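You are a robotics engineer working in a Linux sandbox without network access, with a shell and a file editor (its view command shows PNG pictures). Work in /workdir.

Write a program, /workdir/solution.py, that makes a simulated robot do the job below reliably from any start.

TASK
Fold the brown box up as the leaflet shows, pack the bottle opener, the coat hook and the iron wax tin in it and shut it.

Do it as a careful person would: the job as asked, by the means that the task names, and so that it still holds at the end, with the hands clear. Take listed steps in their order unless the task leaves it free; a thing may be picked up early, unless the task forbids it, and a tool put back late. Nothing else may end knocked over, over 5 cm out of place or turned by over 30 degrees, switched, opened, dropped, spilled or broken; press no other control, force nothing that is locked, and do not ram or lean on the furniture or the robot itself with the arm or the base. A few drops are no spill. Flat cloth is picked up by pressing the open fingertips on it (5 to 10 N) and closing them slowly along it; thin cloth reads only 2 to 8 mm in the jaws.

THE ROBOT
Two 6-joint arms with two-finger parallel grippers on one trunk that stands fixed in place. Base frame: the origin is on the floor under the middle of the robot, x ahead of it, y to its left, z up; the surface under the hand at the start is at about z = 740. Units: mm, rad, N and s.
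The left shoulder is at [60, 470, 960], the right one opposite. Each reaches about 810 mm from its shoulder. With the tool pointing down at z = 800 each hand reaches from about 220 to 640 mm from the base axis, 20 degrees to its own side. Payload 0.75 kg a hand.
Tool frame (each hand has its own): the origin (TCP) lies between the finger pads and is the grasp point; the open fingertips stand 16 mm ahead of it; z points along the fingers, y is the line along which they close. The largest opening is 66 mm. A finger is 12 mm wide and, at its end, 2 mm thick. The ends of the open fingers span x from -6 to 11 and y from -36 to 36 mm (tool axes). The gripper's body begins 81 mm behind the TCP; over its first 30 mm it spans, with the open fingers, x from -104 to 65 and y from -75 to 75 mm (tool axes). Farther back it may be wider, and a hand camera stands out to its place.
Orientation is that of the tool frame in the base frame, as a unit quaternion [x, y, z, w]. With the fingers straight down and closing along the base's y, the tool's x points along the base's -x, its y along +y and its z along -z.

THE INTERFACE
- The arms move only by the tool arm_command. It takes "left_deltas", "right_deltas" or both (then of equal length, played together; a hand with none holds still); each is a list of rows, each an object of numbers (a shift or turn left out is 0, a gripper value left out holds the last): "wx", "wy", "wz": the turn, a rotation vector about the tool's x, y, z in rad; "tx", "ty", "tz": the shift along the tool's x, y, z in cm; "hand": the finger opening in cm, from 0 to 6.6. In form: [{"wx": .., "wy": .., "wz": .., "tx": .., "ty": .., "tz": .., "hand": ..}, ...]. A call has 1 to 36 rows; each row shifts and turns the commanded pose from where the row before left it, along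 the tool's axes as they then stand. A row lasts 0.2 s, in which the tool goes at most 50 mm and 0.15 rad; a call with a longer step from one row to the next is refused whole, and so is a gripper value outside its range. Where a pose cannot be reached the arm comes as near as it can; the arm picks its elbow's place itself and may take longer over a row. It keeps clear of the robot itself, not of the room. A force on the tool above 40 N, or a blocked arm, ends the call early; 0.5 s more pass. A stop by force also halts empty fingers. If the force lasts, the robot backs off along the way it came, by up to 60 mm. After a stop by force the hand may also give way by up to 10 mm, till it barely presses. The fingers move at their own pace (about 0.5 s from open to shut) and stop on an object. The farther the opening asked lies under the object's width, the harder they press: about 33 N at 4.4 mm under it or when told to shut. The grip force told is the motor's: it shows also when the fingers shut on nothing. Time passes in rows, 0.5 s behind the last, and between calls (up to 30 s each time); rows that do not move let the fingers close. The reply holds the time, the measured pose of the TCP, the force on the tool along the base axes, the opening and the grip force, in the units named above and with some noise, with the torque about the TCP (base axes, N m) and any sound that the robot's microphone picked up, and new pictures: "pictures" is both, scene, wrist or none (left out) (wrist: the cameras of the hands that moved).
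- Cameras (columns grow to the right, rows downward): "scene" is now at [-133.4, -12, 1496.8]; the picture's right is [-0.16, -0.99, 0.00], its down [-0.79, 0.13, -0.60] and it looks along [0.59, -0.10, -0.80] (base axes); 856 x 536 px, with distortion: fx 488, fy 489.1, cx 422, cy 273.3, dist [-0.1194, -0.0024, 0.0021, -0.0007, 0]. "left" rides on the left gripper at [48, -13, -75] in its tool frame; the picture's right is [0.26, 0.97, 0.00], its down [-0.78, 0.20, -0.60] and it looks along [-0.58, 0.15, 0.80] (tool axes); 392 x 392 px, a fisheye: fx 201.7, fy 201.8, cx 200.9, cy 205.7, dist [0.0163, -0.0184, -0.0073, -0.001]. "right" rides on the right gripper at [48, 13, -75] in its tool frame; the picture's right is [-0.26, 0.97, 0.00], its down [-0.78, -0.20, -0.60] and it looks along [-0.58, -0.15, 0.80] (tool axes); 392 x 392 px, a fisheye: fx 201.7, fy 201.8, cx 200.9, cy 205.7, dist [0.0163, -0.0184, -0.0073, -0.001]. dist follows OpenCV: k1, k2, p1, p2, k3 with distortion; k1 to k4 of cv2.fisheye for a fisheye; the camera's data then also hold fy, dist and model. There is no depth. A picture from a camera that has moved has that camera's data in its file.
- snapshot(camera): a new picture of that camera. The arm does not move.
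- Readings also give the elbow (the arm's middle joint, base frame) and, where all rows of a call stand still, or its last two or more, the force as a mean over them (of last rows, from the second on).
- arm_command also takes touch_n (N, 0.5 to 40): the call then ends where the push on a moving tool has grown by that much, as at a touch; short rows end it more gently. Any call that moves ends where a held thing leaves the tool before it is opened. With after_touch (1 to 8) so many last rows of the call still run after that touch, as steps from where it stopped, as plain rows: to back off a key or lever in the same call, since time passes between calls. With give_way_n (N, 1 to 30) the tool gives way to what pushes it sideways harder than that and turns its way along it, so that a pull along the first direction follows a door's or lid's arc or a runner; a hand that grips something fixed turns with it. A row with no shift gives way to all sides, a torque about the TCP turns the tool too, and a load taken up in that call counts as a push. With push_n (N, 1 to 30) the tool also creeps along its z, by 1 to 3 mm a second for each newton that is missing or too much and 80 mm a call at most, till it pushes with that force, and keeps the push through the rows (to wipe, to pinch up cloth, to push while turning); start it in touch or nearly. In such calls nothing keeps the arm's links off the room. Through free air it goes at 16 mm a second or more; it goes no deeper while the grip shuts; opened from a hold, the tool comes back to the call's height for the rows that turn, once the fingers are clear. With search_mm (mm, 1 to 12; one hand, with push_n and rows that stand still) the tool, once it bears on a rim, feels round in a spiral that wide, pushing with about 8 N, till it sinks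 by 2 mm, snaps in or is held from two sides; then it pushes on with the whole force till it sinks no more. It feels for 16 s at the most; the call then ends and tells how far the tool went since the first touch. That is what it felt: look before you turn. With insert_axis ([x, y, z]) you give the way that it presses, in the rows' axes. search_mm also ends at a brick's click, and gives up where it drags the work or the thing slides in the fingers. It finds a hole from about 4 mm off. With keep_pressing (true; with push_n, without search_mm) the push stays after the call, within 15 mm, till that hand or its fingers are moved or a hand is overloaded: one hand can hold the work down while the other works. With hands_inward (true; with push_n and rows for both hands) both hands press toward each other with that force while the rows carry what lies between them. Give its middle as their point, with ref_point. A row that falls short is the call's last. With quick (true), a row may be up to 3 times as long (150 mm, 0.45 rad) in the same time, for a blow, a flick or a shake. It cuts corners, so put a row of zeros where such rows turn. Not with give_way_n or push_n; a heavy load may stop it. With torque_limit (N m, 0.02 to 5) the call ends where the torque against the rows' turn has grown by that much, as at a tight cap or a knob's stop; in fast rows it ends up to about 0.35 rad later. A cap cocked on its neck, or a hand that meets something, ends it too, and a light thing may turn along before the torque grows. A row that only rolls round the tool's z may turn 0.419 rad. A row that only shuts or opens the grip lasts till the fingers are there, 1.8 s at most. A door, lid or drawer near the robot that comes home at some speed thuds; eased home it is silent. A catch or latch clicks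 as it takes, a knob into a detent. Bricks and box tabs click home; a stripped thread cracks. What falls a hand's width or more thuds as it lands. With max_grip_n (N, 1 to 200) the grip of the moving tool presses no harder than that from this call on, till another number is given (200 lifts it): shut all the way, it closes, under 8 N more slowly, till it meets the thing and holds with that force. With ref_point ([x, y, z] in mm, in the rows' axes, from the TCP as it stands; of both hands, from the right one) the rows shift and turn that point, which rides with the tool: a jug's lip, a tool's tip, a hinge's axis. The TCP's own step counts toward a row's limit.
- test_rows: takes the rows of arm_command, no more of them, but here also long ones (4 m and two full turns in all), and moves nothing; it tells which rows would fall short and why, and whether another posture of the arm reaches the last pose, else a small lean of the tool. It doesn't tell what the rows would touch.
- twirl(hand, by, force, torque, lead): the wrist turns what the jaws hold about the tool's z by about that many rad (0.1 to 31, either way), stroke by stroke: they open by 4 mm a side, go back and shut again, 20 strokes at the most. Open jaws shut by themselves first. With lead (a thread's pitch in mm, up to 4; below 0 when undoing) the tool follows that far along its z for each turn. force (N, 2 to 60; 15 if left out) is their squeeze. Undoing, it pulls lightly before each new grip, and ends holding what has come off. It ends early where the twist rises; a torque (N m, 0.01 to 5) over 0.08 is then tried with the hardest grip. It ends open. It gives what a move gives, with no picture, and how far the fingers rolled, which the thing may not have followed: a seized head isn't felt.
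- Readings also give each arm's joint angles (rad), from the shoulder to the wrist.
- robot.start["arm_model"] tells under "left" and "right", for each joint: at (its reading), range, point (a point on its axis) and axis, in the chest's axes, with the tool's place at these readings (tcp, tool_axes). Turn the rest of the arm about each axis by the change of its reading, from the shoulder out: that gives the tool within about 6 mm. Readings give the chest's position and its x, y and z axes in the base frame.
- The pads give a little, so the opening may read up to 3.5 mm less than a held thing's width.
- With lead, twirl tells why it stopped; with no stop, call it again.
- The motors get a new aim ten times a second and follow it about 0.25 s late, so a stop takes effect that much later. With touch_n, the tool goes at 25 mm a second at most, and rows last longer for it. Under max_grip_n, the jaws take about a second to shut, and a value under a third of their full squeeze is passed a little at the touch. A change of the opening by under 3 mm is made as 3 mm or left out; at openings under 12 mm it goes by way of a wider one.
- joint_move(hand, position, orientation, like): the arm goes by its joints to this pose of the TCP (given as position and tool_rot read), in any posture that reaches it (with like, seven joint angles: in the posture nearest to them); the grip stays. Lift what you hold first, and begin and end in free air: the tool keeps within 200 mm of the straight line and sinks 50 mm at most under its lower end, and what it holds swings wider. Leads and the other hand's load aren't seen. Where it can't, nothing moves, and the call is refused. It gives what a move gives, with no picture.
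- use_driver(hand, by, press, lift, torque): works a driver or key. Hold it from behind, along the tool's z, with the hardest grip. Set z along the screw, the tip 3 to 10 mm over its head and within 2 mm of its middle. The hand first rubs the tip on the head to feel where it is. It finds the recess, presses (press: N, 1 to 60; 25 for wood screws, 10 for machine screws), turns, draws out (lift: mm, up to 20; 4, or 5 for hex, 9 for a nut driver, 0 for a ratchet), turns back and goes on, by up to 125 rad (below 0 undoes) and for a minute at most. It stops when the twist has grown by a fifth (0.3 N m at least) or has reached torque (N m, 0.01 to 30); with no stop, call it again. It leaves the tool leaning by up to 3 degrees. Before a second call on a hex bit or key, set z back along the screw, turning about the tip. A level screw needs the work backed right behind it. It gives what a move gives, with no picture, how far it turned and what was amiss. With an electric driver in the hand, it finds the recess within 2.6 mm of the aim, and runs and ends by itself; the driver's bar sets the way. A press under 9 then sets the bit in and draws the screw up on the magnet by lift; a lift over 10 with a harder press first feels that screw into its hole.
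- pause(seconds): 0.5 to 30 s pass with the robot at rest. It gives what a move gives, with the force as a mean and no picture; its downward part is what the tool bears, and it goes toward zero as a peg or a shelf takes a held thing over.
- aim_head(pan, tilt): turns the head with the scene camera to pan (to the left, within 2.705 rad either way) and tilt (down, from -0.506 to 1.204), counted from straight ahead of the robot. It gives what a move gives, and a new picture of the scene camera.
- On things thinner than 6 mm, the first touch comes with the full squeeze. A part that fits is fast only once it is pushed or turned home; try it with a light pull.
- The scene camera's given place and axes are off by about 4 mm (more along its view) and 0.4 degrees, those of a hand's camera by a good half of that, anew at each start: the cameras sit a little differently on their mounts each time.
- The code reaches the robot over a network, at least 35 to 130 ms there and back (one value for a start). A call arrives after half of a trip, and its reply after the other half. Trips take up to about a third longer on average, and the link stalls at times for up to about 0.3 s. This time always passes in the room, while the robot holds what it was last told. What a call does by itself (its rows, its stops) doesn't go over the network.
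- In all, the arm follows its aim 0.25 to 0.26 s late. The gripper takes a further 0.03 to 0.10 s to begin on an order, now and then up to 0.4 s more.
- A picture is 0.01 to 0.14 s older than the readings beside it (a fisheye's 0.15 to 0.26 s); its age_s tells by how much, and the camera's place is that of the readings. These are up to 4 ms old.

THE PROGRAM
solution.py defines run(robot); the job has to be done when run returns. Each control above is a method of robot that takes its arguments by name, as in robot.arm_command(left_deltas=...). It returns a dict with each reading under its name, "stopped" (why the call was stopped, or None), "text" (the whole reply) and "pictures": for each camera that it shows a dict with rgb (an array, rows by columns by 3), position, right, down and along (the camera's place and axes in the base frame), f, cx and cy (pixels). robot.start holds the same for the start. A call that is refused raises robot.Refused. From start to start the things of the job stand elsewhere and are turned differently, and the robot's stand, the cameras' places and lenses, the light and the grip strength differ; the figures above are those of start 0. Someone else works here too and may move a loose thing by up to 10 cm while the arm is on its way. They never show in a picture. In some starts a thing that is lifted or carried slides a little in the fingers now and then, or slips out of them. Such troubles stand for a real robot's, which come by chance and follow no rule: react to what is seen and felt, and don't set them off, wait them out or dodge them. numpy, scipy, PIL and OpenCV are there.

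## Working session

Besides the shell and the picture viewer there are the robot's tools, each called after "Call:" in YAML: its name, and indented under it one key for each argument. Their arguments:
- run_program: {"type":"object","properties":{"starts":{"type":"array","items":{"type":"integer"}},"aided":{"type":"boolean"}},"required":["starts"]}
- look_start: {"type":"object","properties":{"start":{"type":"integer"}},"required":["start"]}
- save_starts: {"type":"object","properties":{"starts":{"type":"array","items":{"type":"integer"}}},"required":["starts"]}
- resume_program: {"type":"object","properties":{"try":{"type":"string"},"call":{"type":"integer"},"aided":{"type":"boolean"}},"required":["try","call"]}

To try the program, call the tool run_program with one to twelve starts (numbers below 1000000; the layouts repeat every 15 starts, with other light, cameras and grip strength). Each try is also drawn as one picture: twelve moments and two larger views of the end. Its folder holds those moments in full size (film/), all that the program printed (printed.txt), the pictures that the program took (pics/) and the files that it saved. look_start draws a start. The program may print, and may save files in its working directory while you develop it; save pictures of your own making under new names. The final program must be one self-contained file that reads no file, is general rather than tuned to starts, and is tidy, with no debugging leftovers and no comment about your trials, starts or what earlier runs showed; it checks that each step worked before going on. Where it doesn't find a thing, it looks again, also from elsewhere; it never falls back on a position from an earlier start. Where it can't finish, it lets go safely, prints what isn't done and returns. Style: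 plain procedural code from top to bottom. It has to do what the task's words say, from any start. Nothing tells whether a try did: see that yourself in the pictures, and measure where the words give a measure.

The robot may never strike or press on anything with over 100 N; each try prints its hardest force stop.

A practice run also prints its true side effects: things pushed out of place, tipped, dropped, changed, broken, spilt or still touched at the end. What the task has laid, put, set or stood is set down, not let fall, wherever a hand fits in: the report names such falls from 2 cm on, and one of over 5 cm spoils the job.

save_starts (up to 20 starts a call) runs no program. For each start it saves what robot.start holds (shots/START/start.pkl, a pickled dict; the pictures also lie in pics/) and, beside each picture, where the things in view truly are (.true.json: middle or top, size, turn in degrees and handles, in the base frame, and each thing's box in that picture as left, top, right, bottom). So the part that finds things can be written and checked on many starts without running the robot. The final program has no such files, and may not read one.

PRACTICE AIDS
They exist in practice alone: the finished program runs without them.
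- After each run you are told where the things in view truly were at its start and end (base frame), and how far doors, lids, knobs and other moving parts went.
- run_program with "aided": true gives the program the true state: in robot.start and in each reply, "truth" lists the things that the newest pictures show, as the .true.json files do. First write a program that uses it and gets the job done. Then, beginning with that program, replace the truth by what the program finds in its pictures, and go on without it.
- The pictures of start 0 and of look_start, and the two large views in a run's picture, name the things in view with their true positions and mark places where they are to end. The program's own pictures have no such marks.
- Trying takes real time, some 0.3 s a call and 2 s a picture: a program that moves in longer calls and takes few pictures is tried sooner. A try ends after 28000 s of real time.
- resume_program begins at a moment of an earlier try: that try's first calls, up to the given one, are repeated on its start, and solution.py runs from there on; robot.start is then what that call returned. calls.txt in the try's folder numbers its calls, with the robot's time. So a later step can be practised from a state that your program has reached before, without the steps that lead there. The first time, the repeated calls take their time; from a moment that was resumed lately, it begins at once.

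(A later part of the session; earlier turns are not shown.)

```bash
cd /workdir && wc -l src/*.py dev/*.py && cat src/a_head.py src/b_arm.py src/c_box.py
```

```text
   75 src/a_head.py
  231 src/b_arm.py
   84 src/c_box.py
  151 src/d_see.py
  107 src/e_prep.py
  119 src/f_fold.py
   48 dev/base.py
   37 dev/cam.py
   94 dev/dry.py
   28 dev/e1.py
   38 dev/e2.py
   52 dev/fit0.py
   20 dev/fit1.py
   33 dev/fit2.py
   36 dev/fit3.py
    8 dev/fit4.py
   25 dev/fit5.py
   48 dev/fit6.py
   21 dev/geo.py
   21 dev/grip_view.py
   57 dev/harness.py
   35 dev/kin.py
  126 dev/lib.py
   19 dev/mont.py
   25 dev/off.py
   10 dev/plot.py
   16 dev/sysid.py
   26 dev/sysid2.py
   19 dev/t.py
   17 dev/tones.py
   41 dev/x.py
   30 dev/x_sysid.py
 1697 total
"""Fold the brown mailer box as its leaflet shows, pack the three things in it and shut it.

Lengths are in mm and angles in degrees, but joint angles in rad. The box's frame has its origin on the
table under the middle of the floor; u runs along the front wall, away from the robot, and v toward the lid.
"""
from types import SimpleNamespace

import cv2
import numpy as np
from scipy.ndimage import map_coordinates
from scipy.spatial.transform import Rotation

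TABLE = 740.0
CARD = 3.0
DOWN = np.diag([-1.0, 1.0, -1.0])

job = SimpleNamespace()
box = SimpleNamespace()
left = SimpleNamespace(name="left", side=1)
right = SimpleNamespace(name="right", side=-1)


class Trouble(Exception):
    """A step did not work."""


class Stopped(Trouble):
    """The robot ended a move early."""


# ---------------------------------------------------------------- geometry

def vec(*numbers):
    return np.array(numbers, float)


def spin(axis, rad):
    c, s = np.cos(rad), np.sin(rad)
    i, j = (axis + 1) % 3, (axis + 2) % 3
    turn = np.eye(3)
    turn[i, i] = turn[j, j] = c
    turn[j, i], turn[i, j] = s, -s
    return turn


def about_x(degrees):
    return spin(0, np.radians(degrees))


def about_y(degrees):
    return spin(1, np.radians(degrees))


def about_z(degrees):
    return spin(2, np.radians(degrees))


def turned(degrees):
    """The rotation with this rotation vector."""
    return cv2.Rodrigues(np.radians(np.asarray(degrees, float)))[0]


def turn_between(axes, other):
    """The rotation vector (rad) from one orientation to another, in the first one's axes."""
    return Rotation.from_matrix(axes.T @ other).as_rotvec()


def blend(axes, other, part):
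    return axes @ cv2.Rodrigues(part * turn_between(axes, other))[0]


def leaning(turn, to_x=0.0, to_y=0.0):
    """Fingers down and turned about the vertical, then the hand's top leant toward y and toward x."""
    return about_y(to_x) @ about_x(-to_y) @ about_z(turn) @ DOWN


# ---------------------------------------------------------------- the arms

ELBOW = vec(59.55, 0, 300)
UPPER_ARM, FOREARM, WRIST = np.linalg.norm(ELBOW), 300.0, 200.0
KINK = np.arctan2(ELBOW[0], ELBOW[2])
TOOL_AXES = np.array([[0.0, 0, 1], [0, 1, 0], [-1, 0, 0]])
REACH = 597.0
STIFFNESS = vec(60, 265, 227, 15, 40, 10) * 1000     # N mm / rad
OPEN = 66.0
# An arm's errors: six joint zeros, the shoulder's place and lean, its camera's place and turn.
ERROR_SPREAD = vec(1, 0.8, 0.8, 3, 3, 3, 4, 4, 3, 0.3, 0.3, 1.5, 1.5, 1.5, 0.25, 0.25, 0.25)


def press(newtons):
    return vec(0, 0, -newtons)


def shoulder(arm):
    return vec(60, 470 * arm.side, 960)


def chain(q):
    """From the shoulder: the tool's place and axes, and a point and the axis of each joint."""
    waist = spin(2, q[0])
    upper = waist @ spin(1, q[1])
    fore = upper @ spin(1, q[2] - np.pi / 2)
    rolled = fore @ spin(0, q[3])
    hand = rolled @ spin(1, q[4]) @ spin(0, q[5])
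    elbow = upper @ ELBOW
    wrist = elbow + FOREARM * fore[:, 0]
    points = np.array([np.zeros(3), np.zeros(3), elbow, wrist, wrist, wrist])
    axes = np.array([waist[:, 2], waist[:, 1], waist[:, 1], fore[:, 0], rolled[:, 1], hand[:, 0]])
    return wrist + WRIST * hand[:, 0], hand @ TOOL_AXES, points, axes


def unchain(place, axes):
    """The joint angles for a tool's pose given from the shoulder."""
    wrist = place - WRIST * axes[:, 2]
    span = min(np.linalg.norm(wrist), UPPER_ARM + FOREARM - 0.01)
    waist = np.arctan2(wrist[1], wrist[0])
    elbow = KINK + np.arccos((span ** 2 - UPPER_ARM ** 2 - FOREARM ** 2) / (2 * UPPER_ARM * FOREARM))
    lift = (np.arctan2(np.hypot(wrist[0], wrist[1]), wrist[2]) - KINK
            - np.arccos((span ** 2 + UPPER_ARM ** 2 - FOREARM ** 2) / (2 * UPPER_ARM * span)))
    m = (spin(2, waist) @ spin(1, lift + elbow - np.pi / 2)).T @ axes @ TOOL_AXES.T
    return vec(waist, lift, elbow, np.arctan2(m[1, 0], -m[2, 0]), np.arccos(np.clip(m[0, 0], -1, 1)),
               np.arctan2(m[0, 1], m[0, 2]))


def told_pose(arm, q):
    """The tool's pose as the robot reckons it."""
    place, axes = chain(q)[:2]
    return place + shoulder(arm), axes


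def true_pose(arm, q):
    place, axes = chain(q + np.radians(arm.error[:6]))[:2]
    lean = turned([*arm.error[9:11], 0])
    return shoulder(arm) + arm.error[6:9] + lean @ place, lean @ axes


def joints_for(arm, place, axes):
    """The joint readings at which the tool truly has this pose, or None if the arm cannot take it."""
    lean = turned([*arm.error[9:11], 0])
    place, axes = lean.T @ (place - shoulder(arm) - arm.error[6:9]), lean.T @ axes
    q = unchain(place, axes) - np.radians(arm.error[:6])
    if np.linalg.norm(place - WRIST * axes[:, 2]) > REACH or abs(q[3]) > 2.2 or not 0.12 < q[4] < 2.15 or abs(q[5]) > 2.98:
        return None
    return q


def read_joints(arm):
    axes = Rotation.from_quat(job.reply[arm.name + "_tool_rot"]).as_matrix()
    return unchain(job.reply[arm.name + "_position"] - shoulder(arm), axes)


def read_gap(arm):
    return job.reply[arm.name + "_finger_gap"]


def fingertip(finger, gap):
    """In the tool's frame, the inner edge of a finger's end (finger -1 or 1) or the point between them (0)."""
    return vec(2.5, finger * gap / 2, 16)


def read_tip(arm, finger):
    place, axes = true_pose(arm, read_joints(arm))
    return place + axes @ fingertip(finger, read_gap(arm))


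def tip_drop(axes):
    """How far the lowest corner of a leaning finger's end lies under its middle."""
    return 5.5 * abs(axes[2, 0]) + 2 * abs(axes[2, 1])


def tip_height(arm, q, finger, gap):
    place, axes = true_pose(arm, q)
    return (place + axes @ fingertip(finger, gap))[2] - tip_drop(axes) - TABLE


def home(arm):
    """Take the arm to its resting pose, from which its commanded pose is known."""
    place = vec(330, 400 * arm.side, 1000)
    job.reply = job.robot.joint_move(hand=arm.name, position=place.tolist(), orientation=[0, 1, 0, 0])
    arm.command = place, DOWN
    arm.q = arm.aim = unchain(place - shoulder(arm), DOWN)
    arm.way, arm.trim, arm.push = np.zeros(6), np.zeros(3), np.zeros(3)
    arm.gap = read_gap(arm)


def softness(q, way, push, tip):
    """How far beyond q the joints' command has to lie: for the arm's weight, its friction and the push."""
    place, axes, points, joint_axes = chain(q)
    torque = lambda at, force: np.cross(joint_axes, at - points) @ force
    load = (torque(place - 108 * axes[:, 2], press(1)) + torque(points[3], press(0.56))
            + torque(points[2], press(0.94)) * vec(0, 1, 0, 0, 0, 0)) / 1000
    sag = vec(0, -1.7, -1.8, 0, 1.7, 0) - vec(0, 21.4, 19.5, 88, 62, 0) * load
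    play = vec(5.7, 2.5, 6.3, 2, 1.3, 5) + vec(0, 11.2, 2.9, 0, 0, 0) * np.abs(load)
    return (sag + play * way) / 1000 + torque(place + axes @ tip, push) / STIFFNESS


def rows_to(arm, q, push, tip):
    """Rows that bring the soft joints to q while the tool's point `tip` presses with the force `push`."""
    place, axes = chain(q)[:2]
    aim = unchain(place + arm.trim, axes)
    arm.way = np.clip(arm.way + (aim - arm.aim) / 0.0007, -1, 1)
    arm.q, arm.aim, arm.push = q, aim, push
    begin, end = arm.command, told_pose(arm, aim + softness(aim, arm.way, push, tip))
    count = 1 + int(max(np.linalg.norm(end[0] - begin[0]) / 49, np.linalg.norm(turn_between(begin[1], end[1])) / 0.147))
    rows = []
    for part in np.arange(1, count + 1) / count:
        place, axes = begin[0] + part * (end[0] - begin[0]), blend(begin[1], end[1], part)
        step = *turn_between(arm.command[1], axes), *(arm.command[1].T @ (place - arm.command[0]) / 10)
        rows.append(dict(zip(("wx", "wy", "wz", "tx", "ty", "tz"), map(float, step))))
        arm.command = place, axes
    return rows


def send(arm, rows, **options):
    for first in range(0, len(rows), 36):
        job.reply = job.robot.arm_command(**{arm.name + "_deltas": rows[first:first + 36]}, **options)
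        if job.reply["stopped"] or "measured one" in job.reply["text"] or "out of reach" in job.reply["text"]:
            arm.q = arm.aim = read_joints(arm)
            arm.command, arm.push, arm.trim = told_pose(arm, arm.q), np.zeros(3), np.zeros(3)
            raise Stopped(f"the {arm.name} arm was stopped on its way")


def learn_trim(arm):
    """After a move through free air: make up for a part of what the hand fell short."""
    short = chain(arm.q)[0] - chain(read_joints(arm))[0]
    arm.trim = arm.trim + 0.4 * np.clip(short, -3, 3)


def move(arm, *stops, finger=0, pace=10.0, **options):
    """Lead a fingertip in straight lines, `pace` mm to the row, through stops that give any of
    its place `at`, the tool's `axes`, the `gap` and the force `push`."""
    place, axes = true_pose(arm, arm.q)
    now = dict(at=place + axes @ fingertip(finger, arm.gap), axes=axes, gap=arm.gap, push=arm.push)
    poses = []
    for stop in stops:
        goal = {**now, **stop}
        count = 1 + int(max(np.linalg.norm(goal["at"] - now["at"]) / pace, abs(goal["gap"] - now["gap"]) / max(pace, 3.01),
                            np.linalg.norm(turn_between(now["axes"], goal["axes"])) / min(0.125, 0.014 * pace)))
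        for part in np.arange(1, count + 1) / count:
            at, gap, push = (now[key] + part * (goal[key] - now[key]) for key in ("at", "gap", "push"))
            axes = blend(now["axes"], goal["axes"], part)
            q = joints_for(arm, at - axes @ fingertip(finger, gap), axes)
            if q is None:
                raise Trouble(f"the {arm.name} hand cannot reach {at.round()}")
            poses.append((q, push, gap))
        now = goal
    rows, sent_gap = [], arm.gap
    for q, push, gap in poses:
        rows += rows_to(arm, q, push, fingertip(finger, gap))
    # The fingers are quicker than the arm, so they get their orders one row later.
    if now["gap"] != arm.gap:
        rows.append({})
    for row, (_, _, gap) in zip(rows[-len(poses):], poses):
        if gap != sent_gap and (min(abs(gap - now["gap"]), abs(gap - sent_gap)) >= 3 or gap == now["gap"]):
            row["hand"], sent_gap = float(gap) / 10, gap
    arm.gap = now["gap"]
    send(arm, rows, **options)


def swing(arm, at, axes, gap=None, finger=0):
    """Go through free air by the joints."""
    gap = arm.gap if gap is None else gap
    begin, end = arm.q, joints_for(arm, at - axes @ fingertip(finger, gap), axes)
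    if end is None:
        raise Trouble(f"the {arm.name} hand cannot reach {at.round()}")
    poses = [chain(begin + part * (end - begin))[:2] for part in np.linspace(0, 1, 11)]
    count = 1 + int(10 * max(max(np.linalg.norm(b[0] - a[0]) / 42, np.linalg.norm(turn_between(a[1], b[1])) / 0.135)
                             for a, b in zip(poses, poses[1:])))
    rows = []
    for part in [*np.arange(1, count) / count, 1 - 0.3 / count, 1]:
        rows += rows_to(arm, begin + part * (end - begin), np.zeros(3), np.zeros(3))
    if gap != arm.gap:
        rows[0]["hand"], arm.gap = float(gap) / 10, gap
    send(arm, rows)
    learn_trim(arm)


def least_lean(arm, poses, least=0):
    """The least lean toward the arm's own side at which it reaches all of poses(lean), each (fingertips' place, axes)."""
    for lean in range(least, 42, 2):
        if all(joints_for(arm, at - axes @ fingertip(0, 0) + vec(3, -5 * arm.side, 0), axes) is not None
               for at, axes in poses(lean * arm.side)):
            return lean * arm.side
    raise Trouble(f"the box is out of the {arm.name} hand's reach")


def rise(arm, by, **stop):
    place, axes = true_pose(arm, arm.q)
    move(arm, dict(at=place + axes @ fingertip(0, 0) - by * axes[:, 2], push=np.zeros(3), **stop), pace=30)


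def park(arm):
    swing(arm, vec(330, 400 * arm.side, 984), DOWN, OPEN)



def attempt(stroke, arm, *details):
    """Make a stroke; if the robot stops it, let go and take the hand away."""
    try:
        return stroke(arm, *details)
    except Stopped:
        dev("STOPPED")
        arm.gap = read_gap(arm)
        move(arm, dict(gap=min(arm.gap + 12, OPEN)))
        rise(arm, 100)
        home(arm)

# ---------------------------------------------------------------- the box

HALF_LENGTH, HALF_WIDTH, WALL = 91.5, 76.6, 49.0
EAR_CREASE, WING_CREASE = 73.3, 87.0
LID_CREASE, FLAP_CREASE, TOP_CREASE, INNER_CREASE = 125.5, 268.5, -125.6, -132.4
SIDE_END, INNER_END, WING_END, FLAP_END = 140.0, -177.7, 126.8, 307.7


def make_panels():
    """For each panel: its parent, a point on its crease and the way across it, and its outline on the flat blank."""
    def both_halves(points):
        return points + [(-u, v) for u, v in points[::-1]]

    panels = {
        "floor": (None, None, None, both_halves([(HALF_LENGTH, -HALF_WIDTH), (HALF_LENGTH, HALF_WIDTH)])),
        "front": ("floor", (0, -HALF_WIDTH), (0, -1), both_halves([(HALF_LENGTH, TOP_CREASE), (HALF_LENGTH, -HALF_WIDTH)])),
        "top": ("front", (0, TOP_CREASE), (0, -1), both_halves([(88, INNER_CREASE), (88, TOP_CREASE)])),
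        "inner": ("top", (0, INNER_CREASE), (0, -1),
                  both_halves([(31.5, INNER_END), (33, -180.5), (67, -180.5), (68.5, INNER_END), (86, INNER_END), (88, INNER_CREASE)])),
        "back": ("floor", (0, HALF_WIDTH), (0, 1), both_halves([(HALF_LENGTH, HALF_WIDTH), (HALF_LENGTH, LID_CREASE)])),
        "lid": ("back", (0, LID_CREASE), (0, 1), both_halves([(WING_CREASE, LID_CREASE), (WING_CREASE, FLAP_CREASE)])),
        "flap": ("lid", (0, FLAP_CREASE), (0, 1), both_halves([(81, FLAP_CREASE), (70, FLAP_END)])),
    }
    for name, s in (("near", -1), ("far", 1)):
        side = [(HALF_LENGTH, -EAR_CREASE), (SIDE_END, -EAR_CREASE), (SIDE_END, EAR_CREASE), (HALF_LENGTH, EAR_CREASE)]
        ear = [(94.7, EAR_CREASE), (137.8, EAR_CREASE), (137.8, 110.5), (127.3, 130.3), (94.7, 130.3)]
        wing = [(WING_CREASE, 130), (105, 141.7), (118, 158.5), (WING_END, 177), (WING_END, 246.7), (WING_CREASE, 260)]
        panels[name] = "floor", (s * HALF_LENGTH, 0), (s, 0), [(s * u, v) for u, v in side]
        panels[name + " wing"] = "lid", (s * WING_CREASE, 0), (s, 0), [(s * u, v) for u, v in wing]
        for end, t in (("front", -1), ("back", 1)):
            panels[f"{name} {end} ear"] = name, (0, t * EAR_CREASE), (0, t), [(s * u, t * v) for u, v in ear]
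    return panels


def make_rims():
    """Points along the panels' outlines: the panel's number, the point, the way along, and whether it is a corner."""
    rows = []
    for number, (*_, outline) in enumerate(PANELS.values()):
        corners = np.array(outline, float)
        for a, b in zip(corners, np.roll(corners, -1, 0)):
            length = np.linalg.norm(b - a)
            for s in [0, *np.linspace(3, length - 3, max(0, int(length / 4) - 1))]:
                rows.append((number, *(a + (b - a) * s / length), *((b - a) / length), s == 0))
    rows = np.array(rows)
    return rows[:, 0].astype(int), rows[:, 1:3], rows[:, 3:5], rows[:, 5] > 0


PANELS = make_panels()
NUMBER = {name: number for number, name in enumerate(PANELS)}
RIM_PANEL, RIM_POINT, RIM_WAY, RIM_CORNER = make_rims()


def panel_frames(folds):
    """Axes and origins that take the flat blank's points to where its panels stand."""
    axes, origins = [about_z(box.pose[2])], [vec(box.pose[0], box.pose[1], TABLE)]
    for (parent, crease, across, _), fold in zip(list(PANELS.values())[1:], folds[1:]):
        pivot, turn = vec(*crease, CARD / 2), turned(fold * vec(across[1], -across[0], 0))
        origins.append(origins[NUMBER[parent]] + axes[NUMBER[parent]] @ (pivot - turn @ pivot))
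        axes.append(axes[NUMBER[parent]] @ turn)
    return np.array(axes), np.array(origins)


def rim_points():
    """The outlines' points on the card's outer and inner face, and their ways, in the base frame."""
    axes, origins = panel_frames(box.folds)
    axes = axes[RIM_PANEL]
    outer = origins[RIM_PANEL] + np.einsum("nij,nj->ni", axes[:, :, :2], RIM_POINT)
    return np.stack([outer, outer + CARD * axes[:, :, 2]]), np.einsum("nij,nj->ni", axes[:, :, :2], RIM_WAY)


def on_box(u, v, z):
    return vec(box.pose[0], box.pose[1], TABLE) + about_z(box.pose[2]) @ vec(u, v, z)


def box_axes(turn, to_u=0.0, to_v=0.0):
    return about_z(box.pose[2]) @ leaning(turn, to_u, to_v)



def on_panel(name, u, v, off, folds):
    """Where a point of the flat blank lies, `off` mm off the card's outer face, with these creases folded anew."""
    axes, origins = panel_frames([folds.get(panel, fold) for panel, fold in zip(PANELS, box.folds)])
    return origins[NUMBER[name]] + axes[NUMBER[name]] @ vec(u, v, -off)
```

```bash
cd /workdir && cat src/e_prep.py src/f_fold.py; cat dev/x.py; cat dev/harness.py
```

```text
# ---------------------------------------------------------------- getting ready

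# Poses over the blank for the left hand (mirrored for the right): x, y, height, turn, lean toward x and y.
SURVEY = [(340, 160, 120, 80, 0, 8), (400, 110, 100, 20, -18, 20), (330, 40, 80, -40, 15, 10), (400, 200, 90, -90, 12, -10),
          (390, 60, 120, -140, -15, 26), (350, 130, 70, -190, 0, 0), (420, 150, 60, -100, -25, 6)]


def touch_card(arm, at, axes, finger):
    """Feel for the card with one fingertip."""
    swing(arm, at + vec(0, 0, 40), axes, OPEN, finger)
    move(arm, dict(at=at + vec(0, 0, 12)), finger=finger)
    learn_trim(arm)
    for height in range(8, -14, -2):
        move(arm, dict(at=at + vec(0, 0, height)), finger=finger, pace=1.5)
        if read_tip(arm, finger)[2] - at[2] - height > 3:
            touch = arm, read_joints(arm), finger, read_gap(arm)
            rise(arm, 50)
            return touch
    raise Trouble(f"the {arm.name} hand does not feel the blank")


def survey(arm):
    """Learn where the hand truly is, from its camera's views of the flat blank and a touch."""
    views = look()
    for x, y, height, turn, to_x, to_y in SURVEY:
        at = vec(x, y if arm is left else 90 - 0.7 * y, TABLE + height)
        pose = lambda lean: [(at, leaning(turn * arm.side, to_x, lean))]
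        swing(arm, *pose(least_lean(arm, pose, to_y))[0], OPEN)
        job.reply = job.robot.pause(seconds=0.5)
        views.append(make_view(job.robot.snapshot(camera=arm.name)["pictures"][arm.name], arm))
    rise(arm, 40)
    unknowns = unknown(arm.error, ERROR_SPREAD)
    if arm is left:
        unknowns += unknown(box.pose, (10, 10, 3)) + unknown(job.scene_error, SCENE_SPREAD)
    before = [array[index] for array, index, _ in unknowns]
    fit(views, unknowns, (30, 30, 22, 15, 10, 6, 4, 3, 2))
    at = on_box(-50, 50 * arm.side, CARD)
    pose = lambda lean: [(at, box_axes(-90 * arm.side, 8, lean))]
    touch = touch_card(arm, *pose(least_lean(arm, pose))[0], arm.side)
    dev("touch", tip_height(*touch), arm.error, box.pose)
    count = fit(views, unknowns, (4, 3, 2, 2), [touch])
    dev("touch", tip_height(*touch), arm.error, box.pose, count)
    keep("survey_" + arm.name, (views, touch))
    park(arm)


def scan_fold(views, name, angles):
    """Take the angle of a crease at which the box's silhouette covers the most card and the least table."""
    scores = []
    for angle in angles:
        box.folds[NUMBER[name]] = angle
        points = rim_points()[0]
        masks = [silhouette(view, project(view, points)) > 0 for view in views]
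        scores.append(sum(view.card[mask].sum() - view.table[mask].sum() for view, mask in zip(views, masks)))
    box.folds[NUMBER[name]] = angles[np.argmax(scores)]


def relocate(*arms, folds=(), reaches=(14, 9, 6, 4, 3, 2)):
    """Measure anew where the box stands and how far the named creases are folded."""
    views = look(*arms)
    count = fit(views, unknown(box.pose, (10, 10, 5)), reaches)
    if folds:
        for name in folds:
            scan_fold(views, name, np.arange(0, 121, 4))
        count = fit(views, unknown(box.pose, (5, 5, 3)) + [(box.folds, NUMBER[name], 5) for name in folds], (5, 4, 3, 2))
    dev("seen", count, box.pose, *(f"{name}:{box.folds[NUMBER[name]]:.1f}" for name in folds))
    keep("seen", (views, box.pose, box.folds))
    return views


def hold_down(arm, u, v, turn, least, force=18, poses=()):
    """Press the fingertips on card that lies flat, and drag it through these poses of the box."""
    way = [vec(x, y, TABLE) + about_z(yaw) @ vec(u, v, CARD) for x, y, yaw in (box.pose, *poses)]
    axes = leaning(turn, 0, least_lean(arm, lambda lean: [(at, leaning(turn, 0, lean)) for at in way], least))
    way = [at + vec(0, 0, tip_drop(axes)) for at in way]
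    swing(arm, way[0] + vec(0, 0, 90), axes, 4.0)
    move(arm, dict(at=way[0] + vec(0, 0, 12)), pace=20)
    learn_trim(arm)
    move(arm, dict(at=way[0]), dict(push=press(force)), pace=4)
    if poses:
        move(arm, *(dict(at=at) for at in way[1:]), pace=7)
        lag = (way[-1] - read_tip(arm, 0)) * vec(1, 1, 0)
        move(arm, dict(at=way[-1] + lag * 0.8), pace=5)
        box.pose = vec(*poses[-1])


def let_up(arm):
    move(arm, dict(at=read_tip(arm, 0) + vec(0, 0, 4), push=press(0)))
    rise(arm, 90)


def slide_box(arm, *places):
    hold_down(arm, 0, 0, -90 * arm.side, 0, 10, [(x, y, box.pose[2]) for x, y in places])
    let_up(arm)


def square_box():
    """Turn the blank about its front wall, which the right hand holds, till it lies square to the robot."""
    pivot = on_box(0, -105, 0)
    poses = [(*(pivot + about_z(yaw) @ vec(0, 105, 0))[:2], yaw) for yaw in np.linspace(box.pose[2], 0, 6)[1:]]
    park(left)
    hold_down(right, 0, -105, -90, 10, 10)
    hold_down(left, 0, 190, 90, 0, 12, poses)
    let_up(left)
    let_up(right)
    park(right)


# ---------------------------------------------------------------- folding

def fold_of(name):
    return box.folds[NUMBER[name]]


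def curl(arm, name, along, inset, stage):
    """Pin the flat card `inset` mm inside a crease with one finger, take the edge beyond the crease with the
    other one and roll the hand: stage 0 lifts a flat panel, 1 bends it further, 2 squeezes it right over."""
    _, crease, (du, dv), _ = PANELS[name]
    pin, turn, roll = -(du + dv), -90 * abs(du), (44, 46, 43)[stage]
    at = on_box(crease[0] - inset * du + along * abs(dv), crease[1] - inset * dv + along * abs(du), CARD)

    inward = about_z(box.pose[2]) @ vec(-du, -dv, 0) * 2

    def rolled(angle, lean):
        return turned(about_z(box.pose[2]) @ vec(dv, -du, 0) * angle) @ box_axes(turn, -lean * abs(dv), lean * abs(du))

    lean = least_lean(arm, lambda lean: [(at - rolled(angle, lean) @ vec(0, 33 * pin, 0), rolled(angle, lean)) for angle in (-7.5, roll)])
    at[2] += 5.5 * np.sin(np.radians(abs(lean)))
    swing(arm, at + vec(0, 0, 85), rolled(5, lean), OPEN, pin)
    move(arm, dict(at=at + vec(0, 0, 8), axes=rolled(-2.5, lean)), finger=pin, pace=20)
    learn_trim(arm)
    move(arm, dict(at=at), dict(push=press(17)), finger=pin, pace=4)
    if stage == 0:
        # Roll the outer finger down onto the table, then back till it has just left it.
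        angle, lowest = -2.5, np.inf
        while angle > -7 and read_tip(arm, -pin)[2] < lowest - 0.45:
            angle, lowest = angle - 1, read_tip(arm, -pin)[2]
            move(arm, dict(at=at, axes=rolled(angle, lean)), finger=pin)
        while angle < 0 and read_tip(arm, -pin)[2] < lowest + 0.25:
            angle, lowest = angle + 0.5, min(lowest, read_tip(arm, -pin)[2])
            move(arm, dict(at=at, axes=rolled(angle, lean)), finger=pin)
        dev("level", angle, read_tip(arm, -pin)[2] - lowest)
    move(arm, dict(push=press(17) + inward), finger=pin)
    send(arm, [dict(hand=(inset + 18) / 10), {}, {}], max_grip_n=(9, 6, 6)[stage])
    for angle in (10, 20, 30, roll) if stage == 0 else (roll / 2, roll):
        arm.gap = read_gap(arm)
        move(arm, dict(at=at, axes=rolled(angle, lean)), finger=pin, pace=(2.5, 3, 4)[stage])
    while stage == 2 and read_gap(arm) > 10.5:
        before = arm.gap = read_gap(arm)
        move(arm, dict(at=at, gap=max(before - 9, 7.5)), finger=pin, max_grip_n=10)
        if read_gap(arm) > before - 2:
            break
    job.reply = job.robot.pause(seconds=(1, 4, 8)[stage])
    dev("held")
    gap = arm.gap = read_gap(arm)
    move(arm, dict(at=at, push=press(7)), dict(gap=OPEN), dict(axes=rolled(roll / 2, lean), at=at + vec(0, 0, 8), push=press(0)), finger=pin, pace=7)
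    rise(arm, 90)
    return gap


def fold_over(name, along, length, goal):
    """Curl a panel in strokes till it stays folded by `goal` degrees."""
    for _ in range(9):
        fold = fold_of(name)
        if fold >= goal:
            return
        inset = min(60 - length * np.cos(np.radians(max(fold - 6, 0))), 22)
        attempt(curl, left, name, along, inset, int(fold > 5) + int(fold > 24))
        relocate(left, folds=[name])
    raise Trouble(f"the {name} panel does not stay folded")


def fold_ear(arm, s, t):
    """Take an ear between the fingers, turn it in far beyond square and let it set."""
    side = "far" if s > 0 else "near"
    name = f"{side} {'back' if t > 0 else 'front'} ear"
    first = {(1, 1): -90, (-1, 1): 90, (1, -1): 90, (-1, -1): -90}[s, t]

    def pose(angle, tilt, lean):
        at = on_panel(name, s * (HALF_LENGTH + 28), t * (EAR_CREASE + 40), -CARD / 2, {name: angle, side: tilt})
        return at, box_axes(first + s * t * angle, 0, lean)

    def reached(angle, tilt):
        return dict(zip(("at", "axes"), pose(angle, tilt, least_lean(arm, lambda lean: [pose(angle, tilt, lean)]))))

    begin = reached(fold_of(name), fold_of(side))
    way = [reached(angle, 78) for angle in range(int(fold_of(name)), 156, 15)]
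    swing(arm, begin["at"] - 60 * begin["axes"][:, 2], begin["axes"], 30.0)
    move(arm, begin, pace=20)
    learn_trim(arm)
    move(arm, dict(gap=7.0), max_grip_n=10)
    for stop in way:
        move(arm, stop, pace=9)
    job.reply = job.robot.pause(seconds=8)
    dev("held")
    move(arm, *way[:-6:-1], pace=9)
    move(arm, dict(gap=20.0))
    rise(arm, 60)
    box.folds[NUMBER[name]] = 90


def roll_front(arm):
    """Raise the front wall on one finger's pad, then press the inner wall over with the other finger and squeeze it home."""
    lean = least_lean(arm, lambda lean: [(on_box(0, 12 - HALF_WIDTH, 15), box_axes(0, lean, 0))])
    steep = box_axes(0, 0, -36)
    lifts = [on_panel("top", 0, INNER_CREASE - 2, 0, {"front": angle}) + 8 * steep[:, 2] for angle in (0, 12, 25, 40)]
    lifts[0][2] = TABLE + 1
    pushes = [on_panel("front", 0, -HALF_WIDTH - 37, -2, {"front": angle}) for angle in (60, 75, 90)]
    before = lifts[0] + on_box(0, -14, 0) - on_box(0, 0, 0)
    swing(arm, before + vec(0, 0, 80), steep, OPEN, -1)
    move(arm, dict(at=before + vec(0, 0, 8)), finger=-1, pace=20)
    learn_trim(arm)
    move(arm, dict(at=before), dict(at=lifts[0]), finger=-1, pace=4)
    for at in lifts[1:] + pushes:
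        move(arm, dict(at=at), finger=-1, pace=5)
    job.reply = job.robot.pause(seconds=4)
    dev("held")
    for height, roll, gap in ((37, 36, 46), (34, 24, 42), (30, 12, 36), (24, 0, 28), (18, 0, 20), (15, 0, 12)):
        axes = box_axes(0, lean * (1 - roll / 36), -roll)
        move(arm, dict(at=on_box(0, -HALF_WIDTH, height), axes=axes, gap=gap), finger=-1, pace=5, max_grip_n=20)
    move(arm, dict(gap=4), finger=-1, max_grip_n=40)
    job.reply = job.robot.pause(seconds=2)
    dev("held", job.reply["text"][-100:])
    move(arm, dict(gap=24))
    rise(arm, 80)
def T(n):
    long = {v: k for k, v in SHORT.items()}
    return job.robot.truth['brown box ' + long[n]]['now']
def true_box():
    if hasattr(DEV, 'dry'): return
    t = job.robot.truth['brown box']; box.pose = vec(t['centre'][0] + 2.2, t['centre'][1] - 1.7, t['yaw'] + 0.4)
def run(robot):
    resume(robot, '/workdir/runs/034_start0/mark_slid.pkl')
    arm, pin = left, 1; DEV.quiet = True
    edge = lambda: 6.8 * np.sin(np.radians(T('top'))) + 45.3 * np.sin(np.radians(T('top') + T('inner')))
    for S, N, pace, lean, extra, bias in ((9, 17, 2.5, 14, 0, 2), (9, 17, 0.6, 14, 0, 2), (16, 24, 2.5, 14, 0, 2), (5, 17, 2.5, 14, 0, 2), (9, 17, 2.5, 14, -0.8, 2), (9, 17, 2.5, 14, 0, 0),
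                                   (0, 0, 0, 0, 0, 0), (9, 17, 2.5, 0, 0, 2), (9, 17, 0.6, 0, 0, 2), (16, 24, 2.5, 0, 0, 2), (9, 17, 2.5, 0, -0.8, 2)):
        true_box()
        if S == 0:
            rise(arm, 90); slide_box(left, (370, 190)); continue
        at = on_box(5, -118.7, CARD + 5.5 * np.sin(np.radians(lean)))
        rolled = lambda angle: turned(about_z(box.pose[2]) @ vec(-1, 0, 0) * angle) @ box_axes(0, -lean, 0)
        swing(arm, at + vec(0, 0, 20 if read_tip(arm, 0)[2] < 790 else 80), rolled(5), OPEN, pin)
        move(arm, dict(at=at + vec(0, 0, 8), axes=rolled(-2.5)), finger=pin, pace=20); learn_trim(arm)
        move(arm, dict(at=at), dict(push=press(N)), finger=pin, pace=4)
        angle, lowest = -2.5, np.inf
        while angle > -7 and read_tip(arm, -pin)[2] < lowest - 0.45:
            angle, lowest = angle - 1, read_tip(arm, -pin)[2]
            move(arm, dict(at=at, axes=rolled(angle)), finger=pin)
        while angle < 0 and read_tip(arm, -pin)[2] < lowest + 0.25:
            angle, lowest = angle + 0.5, min(lowest, read_tip(arm, -pin)[2])
            move(arm, dict(at=at, axes=rolled(angle)), finger=pin)
        move(arm, dict(at=at, axes=rolled(angle + extra), push=press(N) + about_z(box.pose[2]) @ vec(0, bias, 0)), finger=pin)
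        send(arm, [dict(hand=3.2), {}, {}], max_grip_n=S)
        O = lambda: read_tip(arm, -pin)[2] - lowest
        out = f'S{S} N{N} pace{pace} lean{lean} ex{extra} b{bias}: O{O():.1f} g{read_gap(arm):.1f}/{job.reply["left_gripper_force"]:.0f}'
        for to in (3, 10):
            arm.gap = read_gap(arm)
            move(arm, dict(at=at, axes=rolled(to)), finger=pin, pace=pace)
            out += f' | O{O():.1f} d{O() - edge():.1f} g{read_gap(arm):.1f}/{job.reply["left_gripper_force"]:.0f}'
        job.reply = job.robot.pause(seconds=3); send(arm, [{}])
        out += f' | wait O{O():.1f} d{O() - edge():.1f}'
        print(out)
        arm.gap = read_gap(arm)
        move(arm, dict(at=at, push=press(7), axes=rolled(5)), dict(gap=OPEN), dict(at=at + vec(0, 0, 12), push=press(0)), finger=pin, pace=7)
    rise(arm, 90)

# ---------------------------------------------------------------- DEV
import pickle, copy, traceback
np.set_printoptions(precision=1, suppress=True, linewidth=220)
SHORT = {'left side': 'near', 'right side': 'far', 'left front ear': 'nfe', 'left back ear': 'nbe', 'right front ear': 'ffe', 'right back ear': 'fbe',
         'front wall': 'front', 'wall top': 'top', 'inner wall': 'inner', 'back wall': 'back', 'lid': 'lid', 'left lid wing': 'nw', 'right lid wing': 'fw', 'lid flap': 'flap'}
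class Proxy:
    def __init__(s, robot, n): s.r = robot; s.n = n; s.start = robot.start; s.Refused = robot.Refused; s.truth = {}; s.shown = {}; s.loud = True
    def __getattr__(s, name):
        def call(**kw):
            r = getattr(s.r, name)(**kw); s.n += 1
            T = r.get('truth', []); T = T['things'] if isinstance(T, dict) else T
            for t in T: s.truth[t['name']] = t
            if name == 'arm_command' and DEV.always and not DEV.quiet:
                arm = left if 'left_deltas' in kw else right; old = job.reply; job.reply = r
                a, b = true_pose(arm, arm.q), true_pose(arm, read_joints(arm)); job.reply = old
                tip = lambda P: P[0] + P[1] @ fingertip(0, 0)
                B = about_z(box.pose[2]).T if hasattr(box, 'pose') else np.eye(3); o = on_box(0, 0, 0) if hasattr(box, 'pose') else 0
                extra = [l for l in r['text'].split('\n') if not l.startswith(('left_', 'right_', 'time', 'chest', 'head', 'left joints', 'right joints', 'stops so far'))]
                f = lambda x: ' '.join('%.0f' % y for y in x); g = lambda x: ' '.join('%.1f' % y for y in x)
                ch = s.changes()
                if ch or extra or DEV.all: print(f" {s.n}{arm.name[0]} [{f(B @ (tip(a) - o))}] e[{f(B @ (tip(b) - tip(a)))}] F{r[arm.name + '_contact_force'][2]:.0f} g{r[arm.name + '_finger_gap']:.1f}/{r[arm.name + '_gripper_force']:.0f}", ch, *extra)
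            return r
        return call
    def changes(s, every=False):
        out = []
        for n, t in sorted(s.truth.items()):
            if n == 'brown box': k, v, x = 'box', np.array([*t['centre'], t['yaw'], t['tilt']]), f"{t['centre'][0]:.0f},{t['centre'][1]:.0f},{t['centre'][2] - 741:.0f}/{t['yaw']:.0f}/{t['tilt']}"
            elif n[10:] in SHORT: k, v, x = SHORT[n[10:]], np.array([t['now']]), '%.1f' % t['now']
            else: continue
            if np.abs(v - s.shown.get(k, 0)).max() > 0.7 or every and np.abs(v).max() > 0.7: out.append(f'{k}={x}'); s.shown[k] = v
        return ' '.join(out)
DEV = SimpleNamespace(all=False, quiet=False, always=True, kept=[])
def dev(*a):
    ch = job.robot.changes()
    if a != ('held',) or ch: print(f'#{job.robot.n}', *a, ch)
def keep(name, data):
    def slim(x):
        if isinstance(x, SimpleNamespace) and hasattr(x, 'tone'):
            return SimpleNamespace(**{k: (v.astype(np.uint8) if k == 'rgb' else v.name if k == 'arm' and v else v) for k, v in vars(x).items() if k not in ('tone', 'bright', 'card', 'table')})
        if isinstance(x, (list, tuple)): return [slim(y) for y in x]
        return x
    pickle.dump(dict(data=slim(data), left=left.error, right=right.error, scene=job.scene_error, truth=job.robot.truth), open(f'{job.robot.n:04d}_{name}.pkl', 'wb'))
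def mark(name):
    pickle.dump((job.robot.n, vars(left), vars(right), vars(box), {k: v for k, v in vars(job).items() if k not in ('robot',)}, job.robot.truth), open(f'mark_{name}.pkl', 'wb'))
    print(f'MARK {name} call={job.robot.n}', job.robot.changes(True))
def resume(robot, path):
    n, l, r, b, j, t = pickle.load(open(path, 'rb'))
    vars(left).update(l); vars(right).update(r); vars(box).update(b); vars(job).update(j); job.robot = Proxy(robot, n); job.robot.truth = t; job.robot.changes()
    for arm in (left, right):
        if not hasattr(arm, 'trim'): arm.trim, arm.aim = np.zeros(3), arm.q
def begin(robot):
    job.robot, job.reply, job.scene_error, box.folds = Proxy(robot, 0), robot.start, np.zeros(6), np.zeros(len(PANELS))
    for arm in (left, right):
        arm.error = np.zeros(len(ERROR_SPREAD))
def snap(*names):
    for n in names: job.robot.snapshot(camera=n)
```

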